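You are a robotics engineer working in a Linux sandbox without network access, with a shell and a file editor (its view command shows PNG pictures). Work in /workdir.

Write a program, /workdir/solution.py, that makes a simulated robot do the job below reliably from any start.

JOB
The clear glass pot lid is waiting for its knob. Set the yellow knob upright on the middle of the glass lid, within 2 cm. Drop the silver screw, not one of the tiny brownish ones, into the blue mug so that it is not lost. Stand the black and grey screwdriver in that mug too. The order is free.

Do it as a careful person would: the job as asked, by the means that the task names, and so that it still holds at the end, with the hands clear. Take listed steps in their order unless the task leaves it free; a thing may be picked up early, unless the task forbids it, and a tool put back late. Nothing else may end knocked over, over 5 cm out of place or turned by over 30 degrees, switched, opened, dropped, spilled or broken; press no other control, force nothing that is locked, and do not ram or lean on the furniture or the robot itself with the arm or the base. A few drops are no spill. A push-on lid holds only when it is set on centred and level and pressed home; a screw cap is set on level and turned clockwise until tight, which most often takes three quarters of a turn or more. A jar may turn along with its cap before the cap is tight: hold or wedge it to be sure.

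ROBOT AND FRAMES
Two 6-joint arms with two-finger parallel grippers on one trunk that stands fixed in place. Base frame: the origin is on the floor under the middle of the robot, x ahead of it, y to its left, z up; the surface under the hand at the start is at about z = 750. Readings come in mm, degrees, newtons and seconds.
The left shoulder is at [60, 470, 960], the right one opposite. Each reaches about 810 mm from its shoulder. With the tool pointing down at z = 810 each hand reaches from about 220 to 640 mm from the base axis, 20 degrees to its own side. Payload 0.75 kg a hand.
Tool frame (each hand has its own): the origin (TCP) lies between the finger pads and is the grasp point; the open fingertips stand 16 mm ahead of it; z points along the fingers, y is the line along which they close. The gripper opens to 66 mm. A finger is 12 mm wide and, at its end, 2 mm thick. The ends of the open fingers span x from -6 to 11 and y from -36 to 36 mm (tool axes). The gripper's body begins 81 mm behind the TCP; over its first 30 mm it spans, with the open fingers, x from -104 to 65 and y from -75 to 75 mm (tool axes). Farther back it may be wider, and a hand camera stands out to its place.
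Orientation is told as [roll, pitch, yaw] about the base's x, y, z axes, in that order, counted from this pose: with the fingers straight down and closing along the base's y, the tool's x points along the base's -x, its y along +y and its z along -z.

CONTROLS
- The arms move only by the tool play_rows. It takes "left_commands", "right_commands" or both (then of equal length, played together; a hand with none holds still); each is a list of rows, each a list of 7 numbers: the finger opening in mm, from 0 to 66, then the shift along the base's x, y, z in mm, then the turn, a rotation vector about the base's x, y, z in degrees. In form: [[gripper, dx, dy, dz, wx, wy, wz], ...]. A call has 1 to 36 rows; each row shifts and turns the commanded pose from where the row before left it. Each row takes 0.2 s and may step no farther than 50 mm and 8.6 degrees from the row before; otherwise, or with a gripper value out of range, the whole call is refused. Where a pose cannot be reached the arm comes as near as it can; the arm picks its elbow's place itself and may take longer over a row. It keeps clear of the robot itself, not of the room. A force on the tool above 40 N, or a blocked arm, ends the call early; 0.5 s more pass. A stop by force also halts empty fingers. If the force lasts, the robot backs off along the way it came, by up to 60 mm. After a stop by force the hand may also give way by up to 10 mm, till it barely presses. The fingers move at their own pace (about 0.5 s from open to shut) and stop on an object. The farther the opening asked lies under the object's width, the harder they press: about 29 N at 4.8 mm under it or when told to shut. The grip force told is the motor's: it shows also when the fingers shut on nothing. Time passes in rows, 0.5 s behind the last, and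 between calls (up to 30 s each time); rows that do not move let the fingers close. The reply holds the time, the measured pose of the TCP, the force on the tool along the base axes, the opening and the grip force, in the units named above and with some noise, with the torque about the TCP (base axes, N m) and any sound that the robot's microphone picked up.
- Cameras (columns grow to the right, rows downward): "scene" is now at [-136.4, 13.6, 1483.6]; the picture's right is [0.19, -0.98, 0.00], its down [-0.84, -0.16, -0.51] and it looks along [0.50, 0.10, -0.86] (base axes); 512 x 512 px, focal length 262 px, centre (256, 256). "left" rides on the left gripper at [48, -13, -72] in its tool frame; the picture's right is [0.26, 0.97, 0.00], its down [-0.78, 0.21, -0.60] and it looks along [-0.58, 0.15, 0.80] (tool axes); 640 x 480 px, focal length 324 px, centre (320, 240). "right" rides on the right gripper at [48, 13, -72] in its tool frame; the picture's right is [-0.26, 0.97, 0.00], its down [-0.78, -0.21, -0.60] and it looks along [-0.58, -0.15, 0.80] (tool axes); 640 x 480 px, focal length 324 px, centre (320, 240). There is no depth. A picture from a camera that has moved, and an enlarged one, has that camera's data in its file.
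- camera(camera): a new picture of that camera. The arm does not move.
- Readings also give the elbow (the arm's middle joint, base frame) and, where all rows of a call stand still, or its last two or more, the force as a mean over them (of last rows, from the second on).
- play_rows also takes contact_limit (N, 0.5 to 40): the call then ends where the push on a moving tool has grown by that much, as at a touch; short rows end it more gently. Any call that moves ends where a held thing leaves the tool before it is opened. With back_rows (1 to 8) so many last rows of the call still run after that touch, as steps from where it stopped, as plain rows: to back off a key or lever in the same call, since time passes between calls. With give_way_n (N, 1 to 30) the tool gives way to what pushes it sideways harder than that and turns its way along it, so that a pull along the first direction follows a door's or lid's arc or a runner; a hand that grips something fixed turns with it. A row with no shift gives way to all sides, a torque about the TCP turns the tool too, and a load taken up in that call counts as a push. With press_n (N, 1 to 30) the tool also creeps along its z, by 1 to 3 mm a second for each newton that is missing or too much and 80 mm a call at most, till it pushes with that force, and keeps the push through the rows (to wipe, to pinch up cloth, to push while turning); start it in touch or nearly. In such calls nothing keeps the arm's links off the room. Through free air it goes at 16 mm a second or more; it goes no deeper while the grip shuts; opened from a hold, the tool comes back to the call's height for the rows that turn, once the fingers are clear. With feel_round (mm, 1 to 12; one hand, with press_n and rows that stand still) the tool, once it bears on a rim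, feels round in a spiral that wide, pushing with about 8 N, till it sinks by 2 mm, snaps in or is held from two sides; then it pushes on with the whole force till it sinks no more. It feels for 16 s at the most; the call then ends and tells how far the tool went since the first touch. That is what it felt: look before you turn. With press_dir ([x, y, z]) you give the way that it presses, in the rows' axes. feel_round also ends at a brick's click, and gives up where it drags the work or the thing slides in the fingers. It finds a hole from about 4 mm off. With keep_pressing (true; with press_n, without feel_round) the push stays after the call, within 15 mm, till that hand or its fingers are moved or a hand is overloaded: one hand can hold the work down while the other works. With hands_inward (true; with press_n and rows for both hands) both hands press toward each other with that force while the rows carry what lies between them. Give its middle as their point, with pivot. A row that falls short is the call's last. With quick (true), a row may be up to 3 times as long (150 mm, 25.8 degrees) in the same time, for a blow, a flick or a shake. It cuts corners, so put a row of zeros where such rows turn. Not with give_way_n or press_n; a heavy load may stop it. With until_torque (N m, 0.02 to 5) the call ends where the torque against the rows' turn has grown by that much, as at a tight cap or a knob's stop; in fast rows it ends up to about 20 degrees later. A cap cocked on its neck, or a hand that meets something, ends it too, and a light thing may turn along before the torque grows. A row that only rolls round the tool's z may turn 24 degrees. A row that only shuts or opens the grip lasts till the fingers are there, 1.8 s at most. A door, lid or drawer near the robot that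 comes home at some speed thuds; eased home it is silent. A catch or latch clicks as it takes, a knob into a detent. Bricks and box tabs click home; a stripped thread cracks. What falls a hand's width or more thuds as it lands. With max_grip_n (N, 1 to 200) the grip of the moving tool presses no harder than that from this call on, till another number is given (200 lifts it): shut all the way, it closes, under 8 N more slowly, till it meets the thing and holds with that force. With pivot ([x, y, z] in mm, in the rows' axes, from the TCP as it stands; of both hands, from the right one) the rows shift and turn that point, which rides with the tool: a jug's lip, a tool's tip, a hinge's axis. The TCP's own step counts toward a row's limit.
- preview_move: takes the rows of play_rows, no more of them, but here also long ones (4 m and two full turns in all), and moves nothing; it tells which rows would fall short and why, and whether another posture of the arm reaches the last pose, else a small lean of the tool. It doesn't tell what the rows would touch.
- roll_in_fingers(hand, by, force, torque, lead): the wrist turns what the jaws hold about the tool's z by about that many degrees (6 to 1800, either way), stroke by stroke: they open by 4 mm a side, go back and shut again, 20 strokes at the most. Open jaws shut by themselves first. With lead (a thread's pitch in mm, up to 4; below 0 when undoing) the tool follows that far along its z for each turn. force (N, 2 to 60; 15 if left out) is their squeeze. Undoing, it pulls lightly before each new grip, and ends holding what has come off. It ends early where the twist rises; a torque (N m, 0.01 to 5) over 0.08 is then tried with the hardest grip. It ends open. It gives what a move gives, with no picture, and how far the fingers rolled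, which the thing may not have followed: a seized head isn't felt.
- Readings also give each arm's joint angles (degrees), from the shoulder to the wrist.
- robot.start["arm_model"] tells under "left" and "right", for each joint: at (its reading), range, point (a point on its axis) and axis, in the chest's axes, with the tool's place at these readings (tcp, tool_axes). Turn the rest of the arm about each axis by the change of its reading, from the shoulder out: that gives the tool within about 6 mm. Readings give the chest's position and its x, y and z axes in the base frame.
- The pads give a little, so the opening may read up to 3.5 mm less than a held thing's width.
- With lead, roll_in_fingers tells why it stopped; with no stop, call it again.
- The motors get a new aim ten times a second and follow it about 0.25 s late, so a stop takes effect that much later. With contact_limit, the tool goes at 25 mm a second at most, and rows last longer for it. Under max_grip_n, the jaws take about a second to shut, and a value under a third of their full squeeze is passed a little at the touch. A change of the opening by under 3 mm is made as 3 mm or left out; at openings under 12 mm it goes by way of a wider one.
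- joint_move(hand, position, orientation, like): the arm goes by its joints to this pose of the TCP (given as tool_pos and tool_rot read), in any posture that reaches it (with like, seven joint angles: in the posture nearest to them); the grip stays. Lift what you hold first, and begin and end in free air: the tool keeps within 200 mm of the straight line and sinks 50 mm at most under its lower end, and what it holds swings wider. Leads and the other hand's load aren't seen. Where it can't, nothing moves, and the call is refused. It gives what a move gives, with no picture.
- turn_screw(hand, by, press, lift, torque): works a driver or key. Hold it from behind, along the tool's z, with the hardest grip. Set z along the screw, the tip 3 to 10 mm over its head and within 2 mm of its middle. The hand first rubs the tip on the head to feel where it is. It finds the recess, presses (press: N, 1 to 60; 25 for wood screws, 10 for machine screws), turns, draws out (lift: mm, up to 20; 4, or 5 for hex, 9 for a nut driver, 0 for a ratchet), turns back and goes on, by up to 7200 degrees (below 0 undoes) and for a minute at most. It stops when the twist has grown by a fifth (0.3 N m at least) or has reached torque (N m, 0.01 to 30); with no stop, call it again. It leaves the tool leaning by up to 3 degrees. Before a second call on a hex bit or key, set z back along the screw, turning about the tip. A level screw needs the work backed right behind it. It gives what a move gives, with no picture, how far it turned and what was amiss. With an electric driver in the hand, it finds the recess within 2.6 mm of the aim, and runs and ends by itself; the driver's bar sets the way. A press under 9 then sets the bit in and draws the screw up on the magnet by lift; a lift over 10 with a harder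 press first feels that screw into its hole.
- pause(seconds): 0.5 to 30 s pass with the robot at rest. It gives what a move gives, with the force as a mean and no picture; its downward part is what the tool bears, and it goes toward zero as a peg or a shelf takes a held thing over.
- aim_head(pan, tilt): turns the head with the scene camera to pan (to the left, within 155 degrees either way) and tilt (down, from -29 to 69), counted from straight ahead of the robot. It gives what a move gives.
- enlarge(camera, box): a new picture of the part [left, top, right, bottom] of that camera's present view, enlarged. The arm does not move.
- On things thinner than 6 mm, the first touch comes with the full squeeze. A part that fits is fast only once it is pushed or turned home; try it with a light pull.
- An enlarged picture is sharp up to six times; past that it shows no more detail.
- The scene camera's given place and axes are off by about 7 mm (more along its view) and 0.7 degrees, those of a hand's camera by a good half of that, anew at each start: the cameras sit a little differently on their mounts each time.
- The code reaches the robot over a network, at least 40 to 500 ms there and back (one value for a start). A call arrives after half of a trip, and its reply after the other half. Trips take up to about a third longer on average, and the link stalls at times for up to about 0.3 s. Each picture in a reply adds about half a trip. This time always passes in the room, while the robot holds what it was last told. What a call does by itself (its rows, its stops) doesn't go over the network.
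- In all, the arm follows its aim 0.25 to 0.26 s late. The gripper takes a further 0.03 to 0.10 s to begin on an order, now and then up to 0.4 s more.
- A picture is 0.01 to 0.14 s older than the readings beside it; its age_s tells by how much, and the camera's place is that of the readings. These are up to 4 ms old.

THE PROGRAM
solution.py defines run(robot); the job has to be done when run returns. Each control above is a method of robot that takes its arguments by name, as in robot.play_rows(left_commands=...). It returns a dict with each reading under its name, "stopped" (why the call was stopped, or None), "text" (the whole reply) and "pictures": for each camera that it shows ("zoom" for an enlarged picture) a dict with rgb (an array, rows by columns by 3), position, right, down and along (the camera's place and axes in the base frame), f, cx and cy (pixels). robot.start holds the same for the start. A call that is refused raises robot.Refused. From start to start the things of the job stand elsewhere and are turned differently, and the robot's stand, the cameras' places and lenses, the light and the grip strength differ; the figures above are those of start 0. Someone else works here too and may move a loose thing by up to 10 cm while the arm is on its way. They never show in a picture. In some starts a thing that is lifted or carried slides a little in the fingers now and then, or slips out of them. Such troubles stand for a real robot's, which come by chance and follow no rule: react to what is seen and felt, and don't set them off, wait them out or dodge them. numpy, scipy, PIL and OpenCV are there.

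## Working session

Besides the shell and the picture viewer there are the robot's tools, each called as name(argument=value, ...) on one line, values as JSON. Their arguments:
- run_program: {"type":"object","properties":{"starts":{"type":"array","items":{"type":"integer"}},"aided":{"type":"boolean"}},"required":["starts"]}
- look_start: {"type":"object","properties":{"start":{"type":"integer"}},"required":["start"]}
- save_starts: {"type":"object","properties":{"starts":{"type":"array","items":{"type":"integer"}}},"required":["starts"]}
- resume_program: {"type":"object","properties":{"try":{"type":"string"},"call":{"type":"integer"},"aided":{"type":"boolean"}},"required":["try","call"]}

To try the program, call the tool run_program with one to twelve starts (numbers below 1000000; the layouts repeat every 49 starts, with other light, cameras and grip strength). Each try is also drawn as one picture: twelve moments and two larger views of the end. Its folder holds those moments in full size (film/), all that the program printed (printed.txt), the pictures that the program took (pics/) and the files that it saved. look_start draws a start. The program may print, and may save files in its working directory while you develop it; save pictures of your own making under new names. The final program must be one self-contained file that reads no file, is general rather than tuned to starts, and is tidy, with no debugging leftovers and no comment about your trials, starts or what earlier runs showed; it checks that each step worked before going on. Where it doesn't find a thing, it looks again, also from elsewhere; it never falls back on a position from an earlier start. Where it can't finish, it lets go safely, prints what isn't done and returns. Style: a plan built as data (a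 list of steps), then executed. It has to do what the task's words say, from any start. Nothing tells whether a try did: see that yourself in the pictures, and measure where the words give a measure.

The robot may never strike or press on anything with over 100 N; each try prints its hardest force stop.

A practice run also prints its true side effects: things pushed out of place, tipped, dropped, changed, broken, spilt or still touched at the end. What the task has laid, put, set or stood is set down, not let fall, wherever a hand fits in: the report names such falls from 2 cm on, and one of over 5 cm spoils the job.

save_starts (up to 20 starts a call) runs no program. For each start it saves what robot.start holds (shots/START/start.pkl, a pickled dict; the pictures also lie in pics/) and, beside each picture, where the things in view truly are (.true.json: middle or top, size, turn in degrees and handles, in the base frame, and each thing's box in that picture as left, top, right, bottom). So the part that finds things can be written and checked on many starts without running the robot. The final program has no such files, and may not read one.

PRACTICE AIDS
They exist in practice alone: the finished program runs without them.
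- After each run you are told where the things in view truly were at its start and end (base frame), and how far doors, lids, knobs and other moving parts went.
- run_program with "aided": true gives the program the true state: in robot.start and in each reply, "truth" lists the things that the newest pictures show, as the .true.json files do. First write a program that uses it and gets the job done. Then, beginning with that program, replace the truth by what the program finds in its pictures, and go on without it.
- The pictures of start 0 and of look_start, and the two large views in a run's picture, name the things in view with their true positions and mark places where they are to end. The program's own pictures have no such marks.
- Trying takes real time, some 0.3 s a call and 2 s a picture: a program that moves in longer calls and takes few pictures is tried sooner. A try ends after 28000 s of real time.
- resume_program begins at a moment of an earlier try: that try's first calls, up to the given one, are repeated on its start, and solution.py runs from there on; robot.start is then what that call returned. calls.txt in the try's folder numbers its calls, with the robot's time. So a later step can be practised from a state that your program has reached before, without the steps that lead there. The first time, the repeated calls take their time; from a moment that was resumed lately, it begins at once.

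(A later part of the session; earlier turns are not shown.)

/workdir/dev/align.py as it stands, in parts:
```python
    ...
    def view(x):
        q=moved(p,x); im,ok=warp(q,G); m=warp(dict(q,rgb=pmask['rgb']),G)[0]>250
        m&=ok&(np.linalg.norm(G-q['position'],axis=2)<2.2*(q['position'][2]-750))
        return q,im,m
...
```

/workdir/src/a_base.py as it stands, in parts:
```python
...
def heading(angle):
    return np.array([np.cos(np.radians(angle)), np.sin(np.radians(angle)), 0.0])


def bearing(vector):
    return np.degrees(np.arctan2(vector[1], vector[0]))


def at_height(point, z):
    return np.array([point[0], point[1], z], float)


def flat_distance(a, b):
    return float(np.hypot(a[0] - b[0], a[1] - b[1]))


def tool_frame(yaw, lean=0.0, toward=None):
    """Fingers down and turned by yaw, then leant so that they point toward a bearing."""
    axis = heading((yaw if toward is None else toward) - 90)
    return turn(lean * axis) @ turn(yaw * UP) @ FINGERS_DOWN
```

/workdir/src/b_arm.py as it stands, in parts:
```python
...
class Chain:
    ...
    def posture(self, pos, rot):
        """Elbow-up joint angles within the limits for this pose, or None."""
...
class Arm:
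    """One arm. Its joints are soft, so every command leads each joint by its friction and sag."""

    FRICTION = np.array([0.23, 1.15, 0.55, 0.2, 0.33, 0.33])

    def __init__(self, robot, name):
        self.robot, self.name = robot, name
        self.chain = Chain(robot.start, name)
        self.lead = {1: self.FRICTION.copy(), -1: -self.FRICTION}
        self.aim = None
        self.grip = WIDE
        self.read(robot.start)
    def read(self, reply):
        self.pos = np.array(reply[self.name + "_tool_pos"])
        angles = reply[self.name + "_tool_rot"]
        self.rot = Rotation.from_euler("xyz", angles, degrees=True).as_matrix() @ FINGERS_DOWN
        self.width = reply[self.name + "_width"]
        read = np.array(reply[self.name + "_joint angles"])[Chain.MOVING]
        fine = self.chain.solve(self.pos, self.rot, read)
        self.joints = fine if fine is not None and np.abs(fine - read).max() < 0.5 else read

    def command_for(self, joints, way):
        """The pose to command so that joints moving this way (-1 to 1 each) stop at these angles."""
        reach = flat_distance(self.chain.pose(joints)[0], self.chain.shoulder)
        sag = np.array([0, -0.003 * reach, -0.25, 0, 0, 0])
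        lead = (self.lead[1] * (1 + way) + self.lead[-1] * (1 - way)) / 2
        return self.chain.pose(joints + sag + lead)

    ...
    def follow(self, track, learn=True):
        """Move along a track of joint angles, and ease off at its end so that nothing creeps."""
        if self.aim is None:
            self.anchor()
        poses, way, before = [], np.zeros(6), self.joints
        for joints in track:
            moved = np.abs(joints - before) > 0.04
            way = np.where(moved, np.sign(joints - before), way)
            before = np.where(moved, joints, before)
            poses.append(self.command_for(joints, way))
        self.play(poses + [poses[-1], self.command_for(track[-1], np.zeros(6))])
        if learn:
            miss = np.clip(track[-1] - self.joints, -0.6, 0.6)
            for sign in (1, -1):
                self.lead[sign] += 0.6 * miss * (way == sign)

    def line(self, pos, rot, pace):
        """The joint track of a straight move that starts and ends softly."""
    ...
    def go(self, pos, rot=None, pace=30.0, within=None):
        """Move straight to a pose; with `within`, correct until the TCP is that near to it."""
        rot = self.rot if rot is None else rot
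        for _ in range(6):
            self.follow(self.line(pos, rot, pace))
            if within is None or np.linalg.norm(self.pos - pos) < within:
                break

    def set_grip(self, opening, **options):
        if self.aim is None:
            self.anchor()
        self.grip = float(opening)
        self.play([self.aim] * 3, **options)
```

run_program(starts=[3,13], aided=true)

```text
start 3: the program ran to its end; ended at 123 s after 93 calls; force stops 0; side effects: none; picture: runs/008_start3/film.png
truly, at the start (base frame, mm): lid knob middle [421.0, 326.0, 762.0], turned -41.0 degrees; glass lid middle [634.0, 225.0, 761.0], turned 131.0 degrees; silver screw middle [418.0, 159.0, 757.0], turned -1.0 degrees; mug middle [575.0, -176.0, 797.0], turned 173.0 degrees; cross-head screwdriver middle [400.0, -102.0, 762.0], turned 0.0 degrees; round base cover middle [691.0, -8.0, 848.0], turned -90.0 degrees; electric pot middle [660.0, -9.0, 802.0], turned -90.0 degrees
truly, at the end (base frame, mm): lid knob middle [421.0, 326.0, 762.0], turned -41.0 degrees; glass lid middle [634.0, 225.0, 761.0], turned 131.0 degrees; silver screw middle [418.0, 159.0, 757.0], turned -1.0 degrees; mug middle [575.0, -176.0, 797.0], turned 173.0 degrees; cross-head screwdriver middle [400.0, -102.0, 762.0], turned 0.0 degrees; microfibre cloth middle [646.0, -430.0, 772.0], its own corners [[676.0, -342.0, 753.0], [758.0, -510.0, 757.0], [616.0, -511.0, 759.0], [588.0, -350.0, 753.0]], 38% lying open; power bank middle [566.0, 579.0, 762.0], turned -85.0 degrees
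truly, parts that move: pot switch turns from -12 (shut) to 12 (open) degrees: -12 at the start, -12 to -12 on the way, -12 at the end
2 2 sh [ 1.29  1.27  1.32  1.29  1.29  1.38  1.37] el [-0.32 -0.12 -0.17 -0.07 -0.04 -0.15 -0.10] wr [ 0.03 -0.05  0.05 -0.02 -0.06  0.08  0.03] dev [ 0.50  1.20  1.80]
2 0 sh [ 1.33  1.28  1.32  1.28  1.35  1.35  1.38] el [ 0.42  0.47  0.37  0.42  0.23  0.20  0.12] wr [ 0.15  0.04  0.11 -0.00  0.12  0.15  0.20] dev [ 0.80  0.90  1.00]
1 3 sh [-0.27 -0.19 -0.21 -0.10 -0.09 -0.07  0.03] el [ 0.98  1.06  1.16  1.06  1.12  1.12  1.01] wr [-0.31 -0.37 -0.45 -0.37 -0.42 -0.46 -0.33] dev [ 0.20  0.90  3.00]
1 1.5 sh [ 1.45  1.42  1.46  1.38  1.39  1.40  1.40] el [ 0.60  0.61  0.48  0.58  0.50  0.45  0.45] wr [ 0.06  0.07  0.16  0.04  0.12  0.15  0.15] dev [ 0.20  0.60  1.20]
1 -2 sh [ 2.98  2.92  2.85  2.85  2.77  2.73  2.73] el [ 0.58  0.49  0.52  0.42  0.47  0.42  0.32] wr [-0.06 -0.01 -0.07  0.03 -0.03 -0.05  0.05] dev [ 0.80  1.20  3.70]
1 -0.5 sh [ 1.27  1.24  1.21  1.22  1.21  1.20  1.19] el [ 0.25  0.32  0.40  0.40  0.43  0.48  0.51] wr [-0.02 -0.06 -0.11 -0.12 -0.15 -0.18 -0.21] dev [ 0.40  0.30  0.60]
2 2 sh [ 1.34  1.28  1.30  1.29  1.26  1.25  1.21] el [ 0.03  0.18  0.15  0.17  0.22  0.29  0.32] wr [-0.07 -0.06  0.05  0.04  0.03 -0.04 -0.03] dev [ 1.90  0.80  0.30]
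2 0 sh [ 1.19  1.18  1.14  1.14  1.13  1.08  1.06] el [ 0.91  0.73  0.70  0.70  0.62  0.64  0.61] wr [-0.01 -0.01 -0.04 -0.14 -0.05 -0.12 -0.07] dev [ 2.30  1.60  1.70]
1 3 sh [-0.24 -0.09 -0.08 -0.06 -0.04 -0.02 -0.02] el [ 0.55  0.55  0.52  0.49  0.46  0.44  0.44] wr [-0.01 -0.06 -0.03 -0.02 -0.01 -0.03 -0.03] dev [ 0.40  0.30  0.80]
1 1.5 sh [ 1.42  1.40  1.39  1.32  1.32  1.28  1.27] el [ 0.43  0.39  0.38  0.42  0.40  0.37  0.35] wr [ 0.06  0.11  0.13  0.06  0.09  0.15  0.18] dev [ 0.40  0.30  1.00]
1 -2 sh [ 1.81  1.64  1.62  1.62  1.60  1.55  1.52] el [ 0.34  0.40  0.39  0.37  0.36  0.41  0.42] wr [ 0.04 -0.04 -0.02  0.01  0.03 -0.06 -0.05] dev [ 0.30  0.20  1.20]
1 -0.5 sh [ 0.14  0.16  0.18  0.19  0.21  0.22  0.22] el [ 0.43  0.42  0.40  0.39  0.38  0.36  0.36] wr [-0.17 -0.18 -0.18 -0.17 -0.19 -0.18 -0.18] dev [ 0.30  0.20  0.20]

start 13: the program ran to its end; ended at 109 s after 93 calls; force stops 0; side effects: none; picture: runs/008_start13/film.png
truly, at the start (base frame, mm): lid knob middle [216.0, 297.0, 762.0], turned -62.0 degrees; glass lid middle [508.0, 198.0, 761.0], turned -1.0 degrees; silver screw middle [260.0, 118.0, 757.0], turned -110.0 degrees; mug middle [445.0, -178.0, 797.0], turned 139.0 degrees; cross-head screwdriver middle [300.0, -102.0, 762.0], turned 0.0 degrees; round base cover middle [591.0, -8.0, 848.0], turned -90.0 degrees; electric pot middle [560.0, -9.0, 802.0], turned -90.0 degrees
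truly, at the end (base frame, mm): lid knob middle [216.0, 297.0, 762.0], turned -62.0 degrees; glass lid middle [508.0, 198.0, 761.0], turned -1.0 degrees; silver screw middle [260.0, 118.0, 757.0], turned -110.0 degrees; mug middle [445.0, -178.0, 797.0], turned 139.0 degrees; cross-head screwdriver middle [300.0, -102.0, 762.0], turned 0.0 degrees; tiny screw middle [549.0, -290.0, 752.0], turned -15.0 degrees; microfibre cloth middle [546.0, -430.0, 772.0], its own corners [[576.0, -342.0, 753.0], [658.0, -510.0, 757.0], [516.0, -511.0, 759.0], [488.0, -350.0, 753.0]], 38% lying open; power bank middle [466.0, 579.0, 762.0], turned -85.0 degrees; power bank button middle [476.0, 637.0, 775.0], slid to -0.0 (shut 0.0, open 1.0); click pen middle [572.0, 480.0, 758.0], turned -104.0 degrees; round base cover middle [591.0, -8.0, 848.0], turned -90.0 degrees; black screw middle [591.0, -8.0, 844.0], turned -90.0 degrees; electric pot middle [560.0, -9.0, 802.0], turned -90.0 degrees
truly, parts that move: power bank button slides from 0 (shut) to 1 (open) mm: -0 at the start, -0 to -0 on the way, -0 at the end; pot switch turns from -12 (shut) to 12 (open) degrees: -12 at the start, -12 to -12 on the way, -12 at the end
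2 2 sh [ 1.31  1.30  1.28  1.27  1.33  1.32  1.32] el [-0.25  0.29  0.34  0.39  0.28  0.33  0.33] wr [ 0.14  0.11  0.08  0.05  0.18  0.15  0.15] dev [ 1.10  2.80  2.90]
2 0 sh [ 1.37  1.35  1.39  1.35  1.32  1.32  1.26] el [ 0.90  0.70  0.58  0.60  0.61  0.55  0.65] wr [ 0.13  0.05  0.13  0.05  0.08  0.13 -0.01] dev [ 1.20  1.60  2.30]
1 3 sh [ 0.04  0.09  0.08  0.12  0.13  0.11  0.19] el [ 0.56  0.61  0.69  0.69  0.75  0.83  0.73] wr [-0.29 -0.31 -0.38 -0.32 -0.38 -0.43 -0.32] dev [ 0.40  1.20  2.30]
1 1.5 sh [ 1.70  1.65  1.65  1.66  1.66  1.66  1.66] el [ 0.61  0.71  0.71  0.64  0.64  0.64  0.61] wr [-0.01 -0.26 -0.26 -0.20 -0.20 -0.19 -0.17] dev [ 0.20  0.80  0.40]
1 -2 sh [ 2.62  2.47  2.44  2.35  2.32  2.28  2.27] el [ 0.90  1.08  1.10  1.24  1.24  1.27  1.24] wr [-0.41 -0.55 -0.54 -0.68 -0.66 -0.65 -0.61] dev [ 0.60  0.10  1.60]
1 -0.5 sh [ 0.72  0.74  0.76  0.81  0.83  0.74  0.76] el [ 0.88  0.57  0.52  0.40  0.36  0.53  0.49] wr [-0.30  0.09  0.12  0.19  0.21  0.03  0.05] dev [ 0.10  0.60  1.60]
2 2 sh [ 1.34  1.31  1.29  1.27  1.25  1.23  1.22] el [-0.05  0.06  0.09  0.11  0.14  0.17  0.19] wr [ 0.01  0.04  0.03  0.02  0.01 -0.00 -0.01] dev [ 1.20  0.80  0.20]
2 0 sh [ 1.24  1.19  1.13  1.15  1.13  1.15  1.10] el [ 0.85  0.83  0.86  0.78  0.71  0.66  0.67] wr [-0.09 -0.12 -0.19 -0.13 -0.14 -0.11 -0.17] dev [ 1.50  1.20  1.30]
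1 3 sh [-0.26 -0.07 -0.04 -0.02  0.00 -0.01  0.01] el [ 0.66  0.59  0.54  0.51  0.48  0.44  0.41] wr [-0.11 -0.12 -0.11 -0.09 -0.08 -0.03 -0.02] dev [ 0.80  0.70  0.50]
1 1.5 sh [ 1.51  1.46  1.48  1.49  1.42  1.43  1.44] el [ 0.40  0.42  0.39  0.35  0.38  0.35  0.33] wr [-0.02 -0.08 -0.07 -0.04 -0.11 -0.08 -0.07] dev [ 1.00  0.20  0.60]
1 -2 sh [ 1.81  1.57  1.55  1.54  1.45  1.45  1.44] el [ 0.37  0.33  0.30  0.26  0.30  0.28  0.24] wr [ 0.02  0.00  0.05  0.10  0.05  0.07  0.12] dev [ 1.30  0.60  2.40]
1 -0.5 sh [ 0.02  0.12  0.13  0.14  0.15  0.16  0.16] el [ 0.25  0.28  0.27  0.25  0.24  0.23  0.25] wr [ 0.12  0.20  0.20  0.21  0.21  0.22  0.19] dev [ 0.60  0.30  0.70]
```

```bash
cd /workdir; for d in $(ls -d runs/* | tail -2); do echo $d; cat $d/printed.txt; done
```

```text
runs/008_start13
2 2 sh [ 1.31  1.30  1.28  1.27  1.33  1.32  1.32] el [-0.25  0.29  0.34  0.39  0.28  0.33  0.33] wr [ 0.14  0.11  0.08  0.05  0.18  0.15  0.15] dev [ 1.10  2.80  2.90]
2 0 sh [ 1.37  1.35  1.39  1.35  1.32  1.32  1.26] el [ 0.90  0.70  0.58  0.60  0.61  0.55  0.65] wr [ 0.13  0.05  0.13  0.05  0.08  0.13 -0.01] dev [ 1.20  1.60  2.30]
1 3 sh [ 0.04  0.09  0.08  0.12  0.13  0.11  0.19] el [ 0.56  0.61  0.69  0.69  0.75  0.83  0.73] wr [-0.29 -0.31 -0.38 -0.32 -0.38 -0.43 -0.32] dev [ 0.40  1.20  2.30]
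1 1.5 sh [ 1.70  1.65  1.65  1.66  1.66  1.66  1.66] el [ 0.61  0.71  0.71  0.64  0.64  0.64  0.61] wr [-0.01 -0.26 -0.26 -0.20 -0.20 -0.19 -0.17] dev [ 0.20  0.80  0.40]
1 -2 sh [ 2.62  2.47  2.44  2.35  2.32  2.28  2.27] el [ 0.90  1.08  1.10  1.24  1.24  1.27  1.24] wr [-0.41 -0.55 -0.54 -0.68 -0.66 -0.65 -0.61] dev [ 0.60  0.10  1.60]
1 -0.5 sh [ 0.72  0.74  0.76  0.81  0.83  0.74  0.76] el [ 0.88  0.57  0.52  0.40  0.36  0.53  0.49] wr [-0.30  0.09  0.12  0.19  0.21  0.03  0.05] dev [ 0.10  0.60  1.60]
2 2 sh [ 1.34  1.31  1.29  1.27  1.25  1.23  1.22] el [-0.05  0.06  0.09  0.11  0.14  0.17  0.19] wr [ 0.01  0.04  0.03  0.02  0.01 -0.00 -0.01] dev [ 1.20  0.80  0.20]
2 0 sh [ 1.24  1.19  1.13  1.15  1.13  1.15  1.10] el [ 0.85  0.83  0.86  0.78  0.71  0.66  0.67] wr [-0.09 -0.12 -0.19 -0.13 -0.14 -0.11 -0.17] dev [ 1.50  1.20  1.30]
1 3 sh [-0.26 -0.07 -0.04 -0.02  0.00 -0.01  0.01] el [ 0.66  0.59  0.54  0.51  0.48  0.44  0.41] wr [-0.11 -0.12 -0.11 -0.09 -0.08 -0.03 -0.02] dev [ 0.80  0.70  0.50]
1 1.5 sh [ 1.51  1.46  1.48  1.49  1.42  1.43  1.44] el [ 0.40  0.42  0.39  0.35  0.38  0.35  0.33] wr [-0.02 -0.08 -0.07 -0.04 -0.11 -0.08 -0.07] dev [ 1.00  0.20  0.60]
1 -2 sh [ 1.81  1.57  1.55  1.54  1.45  1.45  1.44] el [ 0.37  0.33  0.30  0.26  0.30  0.28  0.24] wr [ 0.02  0.00  0.05  0.10  0.05  0.07  0.12] dev [ 1.30  0.60  2.40]
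1 -0.5 sh [ 0.02  0.12  0.13  0.14  0.15  0.16  0.16] el [ 0.25  0.28  0.27  0.25  0.24  0.23  0.25] wr [ 0.12  0.20  0.20  0.21  0.21  0.22  0.19] dev [ 0.60  0.30  0.70]
runs/008_start3
2 2 sh [ 1.29  1.27  1.32  1.29  1.29  1.38  1.37] el [-0.32 -0.12 -0.17 -0.07 -0.04 -0.15 -0.10] wr [ 0.03 -0.05  0.05 -0.02 -0.06  0.08  0.03] dev [ 0.50  1.20  1.80]
2 0 sh [ 1.33  1.28  1.32  1.28  1.35  1.35  1.38] el [ 0.42  0.47  0.37  0.42  0.23  0.20  0.12] wr [ 0.15  0.04  0.11 -0.00  0.12  0.15  0.20] dev [ 0.80  0.90  1.00]
1 3 sh [-0.27 -0.19 -0.21 -0.10 -0.09 -0.07  0.03] el [ 0.98  1.06  1.16  1.06  1.12  1.12  1.01] wr [-0.31 -0.37 -0.45 -0.37 -0.42 -0.46 -0.33] dev [ 0.20  0.90  3.00]
1 1.5 sh [ 1.45  1.42  1.46  1.38  1.39  1.40  1.40] el [ 0.60  0.61  0.48  0.58  0.50  0.45  0.45] wr [ 0.06  0.07  0.16  0.04  0.12  0.15  0.15] dev [ 0.20  0.60  1.20]
1 -2 sh [ 2.98  2.92  2.85  2.85  2.77  2.73  2.73] el [ 0.58  0.49  0.52  0.42  0.47  0.42  0.32] wr [-0.06 -0.01 -0.07  0.03 -0.03 -0.05  0.05] dev [ 0.80  1.20  3.70]
1 -0.5 sh [ 1.27  1.24  1.21  1.22  1.21  1.20  1.19] el [ 0.25  0.32  0.40  0.40  0.43  0.48  0.51] wr [-0.02 -0.06 -0.11 -0.12 -0.15 -0.18 -0.21] dev [ 0.40  0.30  0.60]
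2 2 sh [ 1.34  1.28  1.30  1.29  1.26  1.25  1.21] el [ 0.03  0.18  0.15  0.17  0.22  0.29  0.32] wr [-0.07 -0.06  0.05  0.04  0.03 -0.04 -0.03] dev [ 1.90  0.80  0.30]
2 0 sh [ 1.19  1.18  1.14  1.14  1.13  1.08  1.06] el [ 0.91  0.73  0.70  0.70  0.62  0.64  0.61] wr [-0.01 -0.01 -0.04 -0.14 -0.05 -0.12 -0.07] dev [ 2.30  1.60  1.70]
1 3 sh [-0.24 -0.09 -0.08 -0.06 -0.04 -0.02 -0.02] el [ 0.55  0.55  0.52  0.49  0.46  0.44  0.44] wr [-0.01 -0.06 -0.03 -0.02 -0.01 -0.03 -0.03] dev [ 0.40  0.30  0.80]
1 1.5 sh [ 1.42  1.40  1.39  1.32  1.32  1.28  1.27] el [ 0.43  0.39  0.38  0.42  0.40  0.37  0.35] wr [ 0.06  0.11  0.13  0.06  0.09  0.15  0.18] dev [ 0.40  0.30  1.00]
1 -2 sh [ 1.81  1.64  1.62  1.62  1.60  1.55  1.52] el [ 0.34  0.40  0.39  0.37  0.36  0.41  0.42] wr [ 0.04 -0.04 -0.02  0.01  0.03 -0.06 -0.05] dev [ 0.30  0.20  1.20]
1 -0.5 sh [ 0.14  0.16  0.18  0.19  0.21  0.22  0.22] el [ 0.43  0.42  0.40  0.39  0.38  0.36  0.36] wr [-0.17 -0.18 -0.18 -0.17 -0.19 -0.18 -0.18] dev [ 0.30  0.20  0.20]
```

```bash
cd /workdir; python3 - <<'E'
s=open('src/b_arm.py').read()
s=s.replace("FRICTION = np.array([0.23, 1.15, 0.55, 0.2, 0.33, 0.33])","FRICTION = np.array([0.16, 1.1, 0.3, 0.12, 0.12, 0.25])")
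s=s.replace("sag = np.array([0, -0.003 * reach, -0.25, 0, 0, 0])","sag = np.array([0, -0.0026 * reach, -0.4, 0, 0, 0])")
s=s.replace("self.lead[sign] += 0.6 * miss * (way == sign)","self.lead[sign] += miss * np.where(way == sign, 0.45, 0.3) * (way != 0)")
s=s.replace('''        self.width = reply''','''        self.force = np.array(reply[self.name + "_force"])
        self.width = reply''')
open('src/b_arm.py','w').write(s)
E
cat > dev/t1.py <<'E'

import pickle
def run(robot):
    np.set_printoptions(precision=1,suppress=True,linewidth=200)
    L,R=Arm(robot,'left'),Arm(robot,'right')
    rng=np.random.default_rng(0)
    L.go(np.array([250,480,1000.]),tool_frame(0))
    for A,P,yaw in [(R,[320,35,0],60),(R,[320,-330,0],40),(L,[330,200,0],-30)]:
        P=np.array(P,float); F=tool_frame(yaw)
        if A is L: R.go(np.array([250,-480,1000.]),tool_frame(0))
        for z in (950,820):
            A.go(at_height(P,z),F); print('to',z,A.pos-at_height(P,z),end='; ')
        E=[]
        for k in range(8):
            T=at_height(P,820)+rng.normal(size=3)*4; e=[]
            for i in range(3):
                A.go(T,F,pace=10); e.append(np.linalg.norm(A.pos-T))
            E.append(e)
        print('err mean',np.mean(E,0),'max',np.max(E,0),A.lead[1],A.lead[-1])
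        A.go(at_height(P,776),F,within=1.5); A.set_grip(30)
        for z in np.arange(774,750,-2):
            A.follow(A.line(at_height(P,z),F,5),learn=False); print('  touch',z,A.pos-at_height(P,z), A.pos[2],A.force)
            if A.pos[2]-z>4: break
        for mode in ('press','limit'):
            A.go(at_height(P,790),F); A.go(at_height(P,773),F,pace=10); p=A.pos.copy()
            if mode=='press': r=robot.play_rows(**{A.name+'_commands':[[30,0,0,0,0,0,0]]*8},press_n=2,press_dir=[0,0,-1])
            else: r=robot.play_rows(**{A.name+'_commands':[[30,0,0,-2,0,0,0]]*14},contact_limit=9)
            A.read(r); print(mode,A.pos-p,A.pos[2],A.force,r['stopped'],[l for l in r['text'].split('\n') if not l.startswith(('left_','right_','chest','head','clock'))])
            A.read(robot.play_rows(**{A.name+'_commands':[[30,0,0,10,0,0,0]]*4})); A.aim=None
        A.go(at_height(P,950),F)
E
cat src/a_base.py src/b_arm.py dev/t1.py > solution.py
```

```text
(no output)
```

run_program(starts=[17], aided=true)

```text
start 17: the program ran to its end; ended at 229 s after 145 calls; force stops 0; side effects: none; picture: runs/009_start17/film.png
truly, at the start (base frame, mm): lid knob middle [308.0, 375.0, 762.0], turned -10.0 degrees; glass lid middle [683.0, 260.0, 761.0], turned -91.0 degrees; silver screw middle [478.0, 106.0, 757.0], turned -96.0 degrees; mug middle [558.0, -168.0, 797.0], turned -75.0 degrees; cross-head screwdriver middle [400.0, -52.0, 762.0], turned 0.0 degrees; round base cover middle [691.0, 42.0, 848.0], turned -90.0 degrees; electric pot middle [660.0, 41.0, 802.0], turned -90.0 degrees
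truly, at the end (base frame, mm): lid knob middle [308.0, 375.0, 762.0], turned -10.0 degrees; glass lid middle [683.0, 260.0, 761.0], turned -91.0 degrees; silver screw middle [478.0, 106.0, 757.0], turned -96.0 degrees; mug middle [558.0, -168.0, 797.0], turned -75.0 degrees; cross-head screwdriver middle [400.0, -52.0, 762.0], turned 0.0 degrees; round base cover middle [691.0, 42.0, 848.0], turned -90.0 degrees; electric pot middle [660.0, 41.0, 802.0], turned -90.0 degrees
y as much as was asked; the commanded pose now lies on the row's line, as far along as the tool got ["right joints allow a turn about the tool's z of: [170.0, -170.0]", "stopped in row 14 (right hand): the force on the tool changed by as much as was asked; the commanded pose now lies on the row's line, as far along as the tool got"]
to 950 [0.8 0.2 3.4]; to 820 [-0.5  1.3 -2.8]; err mean [2.1 1.3 0.9] max [3.2 2.3 1.4] [ 0.3  0.9  0.5 -0.   0.1  0.2] [-0.  -1.2 -0.3 -0.1 -0.2  0.2]
  touch 774 [-0.2  0.2 -0.4] 773.6 [-0.9 -0.4 -0.7]
  touch 772 [ 0.  -0.4 -0.5] 771.5 [-3.  -3.2 -1.3]
  touch 770 [0.8 0.8 0.1] 770.1 [ 2.3  1.  -1.9]
  touch 768 [-0.2  0.4  0.2] 768.2 [-1.5 -0.4 -0.5]
  touch 766 [ 0.8  0.3 -0.4] 765.6 [ 2.7  1.4 -0.9]
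  touch 764 [1.  0.2 1.4] 765.4 [4.6 2.  7.7]
  touch 762 [1.1 0.2 3.3] 765.3 [-5.6 -2.1 13.9]
  touch 760 [1.2 0.2 5.3] 765.3 [-4.9 -2.3 16.7]
press [3.4 1.6 0.2] 771.3 [-4.2 -1.8  6.1] None ["right joints allow a turn about the tool's z of: [180.0, -160.0]"]
limit [ 0.2 -0.1 -5.3] 768.1 [-3.2 -1.1 -4.2] stopped in row 6 (right hand): the force on the tool changed by as much as was asked; the commanded pose now lies on the row's line, as far along as the tool got ["right joints allow a turn about the tool's z of: [180.0, -160.0]", "stopped in row 6 (right hand): the force on the tool changed by as much as was asked; the commanded pose now lies on the row's line, as far along as the tool got"]
to 950 [-0.7  0.3 -3. ]; to 820 [ 0.5 -0.5  0.5]; err mean [0.9 0.6 0.6] max [1.9 1.  1.1] [0.3 1.  0.5 0.  0.  0.4] [-0.1 -1.1 -0.3 -0.3 -0.3 -0.1]
  touch 774 [0.  0.1 0.9] 774.9 [ 0.4  0.3 -1.1]
  touch 772 [ 0.6 -0.9  0.8] 772.8 [ 3.1 -3.7 -0.4]
  touch 770 [0.2 0.  0.2] 770.2 [ 3.1 -1.5 -1.2]
  touch 768 [ 0.   0.5 -0.3] 767.7 [-2.5  3.  -3. ]
  touch 766 [0.  0.2 1.6] 767.6 [ 2.3 -2.   2. ]
  touch 764 [0.2 0.  3.7] 767.7 [-0.3  1.4 10.3]
  touch 762 [0.2 0.  5.7] 767.7 [-2.8  4.2 13. ]
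press [ 2.1 -2.  -0.2] 772.8 [0.1 1.8 5.4] None ["left joints allow a turn about the tool's z of: [190.0, -160.0]"]
limit [ 3.2 -3.2 -4.6] 768.0 [-1.7  0.1  0.6] stopped in row 9 (left hand): the force on the tool changed by as much as was asked; the commanded pose now lies on the row's line, as far along as the tool got ["left joints allow a turn about the tool's z of: [190.0, -160.0]", "stopped in row 9 (left hand): the force on the tool changed by as much as was asked; the commanded pose now lies on the row's line, as far along as the tool got"]
```

```bash
cd /workdir; for d in $(ls -d runs/* | tail -1); do echo $d; cat $d/printed.txt | cut -c1-400; done
```

```text
runs/009_start17
to 950 [ 0.7  0.1 -4.2]; to 820 [0.8 0.1 1.7]; err mean [3.3 2.1 1.3] max [5.3 3.7 3.2] [ 0.2  1.1  0.3  0.1 -0.   0.2] [-0.2 -1.5 -0.2 -0.2 -0.  -0.3]
  touch 774 [-0.1 -0.1 -0.3] 773.7 [-4.  -6.5 -1.6]
  touch 772 [0.  0.1 0.9] 772.9 [-2.8 -6.1 -1.9]
  touch 770 [-0.4 -1.2  0.3] 770.3 [-3.4 -7.9 -2.7]
  touch 768 [ 0.  -0.5  1.2] 769.2 [-5.7 -9.4 -0.8]
  touch 766 [0.1 0.2 2. ] 768.0 [ 8.6 16.6 -0.9]
  touch 764 [ 0.1 -0.1  0.8] 764.8 [-1.1 -3.3 -0.6]
  touch 762 [0.5 0.5 2.7] 764.7 [1.4 3.5 0.1]
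  touch 760 [1.2 1.9 5. ] 765.0 [ 7.2 12.4  1.8]
press [ 1.5  2.6 -5. ] 772.3 [-2.2 -5.1  5.5] None ["right joints allow a turn about the tool's z of: [170.0, -170.0]"]
limit [ 2.2  4.7 -9.1] 764.2 [3.7 6.4 1.8] stopped in row 14 (right hand): the force on the tool changed by as much as was asked; the commanded pose now lies on the row's line, as far along as the tool got ["right joints allow a turn about the tool's z of: [170.0, -170.0]", "stopped in row 14 (right hand): the force on the tool changed by as much as was asked; the commanded pose now lies on the ro
to 950 [0.8 0.2 3.4]; to 820 [-0.5  1.3 -2.8]; err mean [2.1 1.3 0.9] max [3.2 2.3 1.4] [ 0.3  0.9  0.5 -0.   0.1  0.2] [-0.  -1.2 -0.3 -0.1 -0.2  0.2]
  touch 774 [-0.2  0.2 -0.4] 773.6 [-0.9 -0.4 -0.7]
  touch 772 [ 0.  -0.4 -0.5] 771.5 [-3.  -3.2 -1.3]
  touch 770 [0.8 0.8 0.1] 770.1 [ 2.3  1.  -1.9]
  touch 768 [-0.2  0.4  0.2] 768.2 [-1.5 -0.4 -0.5]
  touch 766 [ 0.8  0.3 -0.4] 765.6 [ 2.7  1.4 -0.9]
  touch 764 [1.  0.2 1.4] 765.4 [4.6 2.  7.7]
  touch 762 [1.1 0.2 3.3] 765.3 [-5.6 -2.1 13.9]
  touch 760 [1.2 0.2 5.3] 765.3 [-4.9 -2.3 16.7]
press [3.4 1.6 0.2] 771.3 [-4.2 -1.8  6.1] None ["right joints allow a turn about the tool's z of: [180.0, -160.0]"]
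limit [ 0.2 -0.1 -5.3] 768.1 [-3.2 -1.1 -4.2] stopped in row 6 (right hand): the force on the tool changed by as much as was asked; the commanded pose now lies on the row's line, as far along as the tool got ["right joints allow a turn about the tool's z of: [180.0, -160.0]", "stopped in row 6 (right hand): the force on the tool changed by as much as was asked; the commanded pose now lies on the r
to 950 [-0.7  0.3 -3. ]; to 820 [ 0.5 -0.5  0.5]; err mean [0.9 0.6 0.6] max [1.9 1.  1.1] [0.3 1.  0.5 0.  0.  0.4] [-0.1 -1.1 -0.3 -0.3 -0.3 -0.1]
  touch 774 [0.  0.1 0.9] 774.9 [ 0.4  0.3 -1.1]
  touch 772 [ 0.6 -0.9  0.8] 772.8 [ 3.1 -3.7 -0.4]
  touch 770 [0.2 0.  0.2] 770.2 [ 3.1 -1.5 -1.2]
  touch 768 [ 0.   0.5 -0.3] 767.7 [-2.5  3.  -3. ]
  touch 766 [0.  0.2 1.6] 767.6 [ 2.3 -2.   2. ]
  touch 764 [0.2 0.  3.7] 767.7 [-0.3  1.4 10.3]
  touch 762 [0.2 0.  5.7] 767.7 [-2.8  4.2 13. ]
press [ 2.1 -2.  -0.2] 772.8 [0.1 1.8 5.4] None ["left joints allow a turn about the tool's z of: [190.0, -160.0]"]
limit [ 3.2 -3.2 -4.6] 768.0 [-1.7  0.1  0.6] stopped in row 9 (left hand): the force on the tool changed by as much as was asked; the commanded pose now lies on the row's line, as far along as the tool got ["left joints allow a turn about the tool's z of: [190.0, -160.0]", "stopped in row 9 (left hand): the force on the tool changed by as much as was asked; the commanded pose now lies on the row'
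```

```bash
cd /workdir; cat > src/c_pics.py <<'E'

# ---------------------------------------------------------------- pictures

@dataclass
class Picture:
    """An image with its pinhole camera; `axes` holds right, down and along as rows."""

    rgb: np.ndarray
    position: np.ndarray
    axes: np.ndarray
    focal: float
    centre: np.ndarray

    @classmethod
    def of(cls, shot):
        axes = np.array([shot["right"], shot["down"], shot["along"]])
        return cls(shot["rgb"], np.array(shot["position"]), axes, shot["f"], np.array([shot["cx"], shot["cy"]]))

    def project(self, points):
        local = (np.asarray(points) - self.position) @ self.axes.T
        return self.centre + self.focal * local[..., :2] / np.maximum(local[..., 2:], 1e-3)

    def on_level(self, pixels, z):
        flat = (np.asarray(pixels, float) - self.centre) / self.focal
        rays = flat @ self.axes[:2] + self.axes[2]
        return self.position + rays * (z - self.position[2]) / rays[..., 2:]

    def sample(self, points, image=None):
        """The image's values at a 2-D array of points in space; black where they are out of view."""
        pixels = (self.project(points) - 0.5).astype(np.float32)
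        return cv2.remap(self.rgb if image is None else image, pixels, None, cv2.INTER_LINEAR)
E
cat > dev/t1.py <<'E'

import pickle
def enlarged(robot,camera,base,corners,focal):
    px=base.project(corners); h,w=base.rgb.shape[:2]
    lo=np.clip(px.min(0),0,[w,h]); hi=np.clip(px.max(0),0,[w,h])
    side=int(max(w/6+1,round(w*base.focal/focal)))
    n=np.maximum(1,np.ceil((hi-lo)/side)).astype(int)
    o=np.clip(np.round((lo+hi-n*side)/2),0,[w,h]-n*side).astype(int)
    tiles=[[robot.enlarge(camera=camera,box=[int(o[0]+i*side),int(o[1]+j*side),int(o[0]+(i+1)*side),int(o[1]+(j+1)*side)])['pictures']['zoom'] for i in range(n[0])] for j in range(n[1])]
    P=Picture.of(tiles[0][0]); P.rgb=np.vstack([np.hstack([t['rgb'] for t in row]) for row in tiles]); return P
def run(robot):
    LOG=[]
    def log(tag,P,A=None): LOG.append((tag,dict(P.__dict__),A and (A.name,A.pos,A.rot,A.width),dict(T)))
    T={t['name']:t for t in robot.start['truth']}
    L,R=Arm(robot,'left'),Arm(robot,'right')
    def park(A): 
        A.go(at_height(A.pos,max(960,A.pos[2]))); A.go(np.array([250,480 if A is L else -480,1000.]),tool_frame(0),pace=45)
    park(L); park(R)
    robot.aim_head(pan=5,tilt=52)
    def cam(c):
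        r=robot.camera(camera=c); T.update({t['name']:t for t in r['truth']}); return Picture.of(r['pictures'][c])
    base=cam('scene'); log('scene',base)
    log('survey',enlarged(robot,'scene',base,[[x,y,750] for x in(200,760) for y in(-380,560)],1150))
    def looks(A,name,P,yaw,zs,g,zoom=False):
        for lean in (0,10,20,30):
            F=tool_frame(yaw,lean)
            if all(A.chain.posture(at_height(P,z),F) is not None for z in zs+[960]): break
        else: return
        A.grip=g
        A.go(at_height(A.pos,960)); A.go(at_height(P,960),F,pace=45)
        for z in zs:
            A.go(at_height(P,z),F); p=cam(A.name); log(name,p,A)
            if zoom:
                u=np.clip(p.project(at_height(P,757)),60,400)
                r=robot.enlarge(camera=A.name,box=[int(u[0]-60),int(u[1]-60),int(u[0]+60),int(u[1]+60)]); T.update({t['name']:t for t in r['truth']}); log(name+'z',Picture.of(r['pictures']['zoom']),A)
        return F
    az=lambda A,P: bearing(np.array(P)-A.chain.shoulder)
    c=lambda n: np.array(T[n]['centre'])
    looks(L,'knob',c('lid knob'),az(L,c('lid knob')),[860,805],66)
    if 'silver screw' in T:
        s=c('silver screw'); A=L if s[1]>0 else R
        if A is R: park(L)
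        F=looks(A,'screw',s,az(A,s),[860,800],66 if A is R else 30,True)
        if F is not None:
            A.grip=0; A.go(at_height(s,800)+F[:,1]*25,F); A.go(at_height(s,774)+F[:,1]*25,F,within=2); A.go(at_height(s,774),F,pace=6)
            A.grip=30; A.go(at_height(s,820),F); cam(A.name); s=c('silver screw'); print(T['silver screw'])
            looks(A,'lying',s,az(A,s),[860,800],30,True)
    park(L); park(R)
    base=cam('scene'); s=c('silver screw') if 'silver screw' in T else np.array([400,100,750.]); log('survey2',enlarged(robot,'scene',base,[s],1150))
    looks(R,'driver',c('cross-head screwdriver')+[0,20,0],90,[870,820],66)
    m=c('mug')-19*heading(T['mug']['yaw'])
    looks(R,'mug',m,az(R,m),[930,885],4)
    t=c('cross-head screwdriver')+[249,-188,0]
    if flat_distance(t,m)>130: looks(R,'tiny',t,az(R,t),[880],30,True)
    pickle.dump(LOG,open('log.pkl','wb'))
E
cat src/a_base.py src/b_arm.py src/c_pics.py dev/t1.py > solution.py
```

```text
(no output)
```

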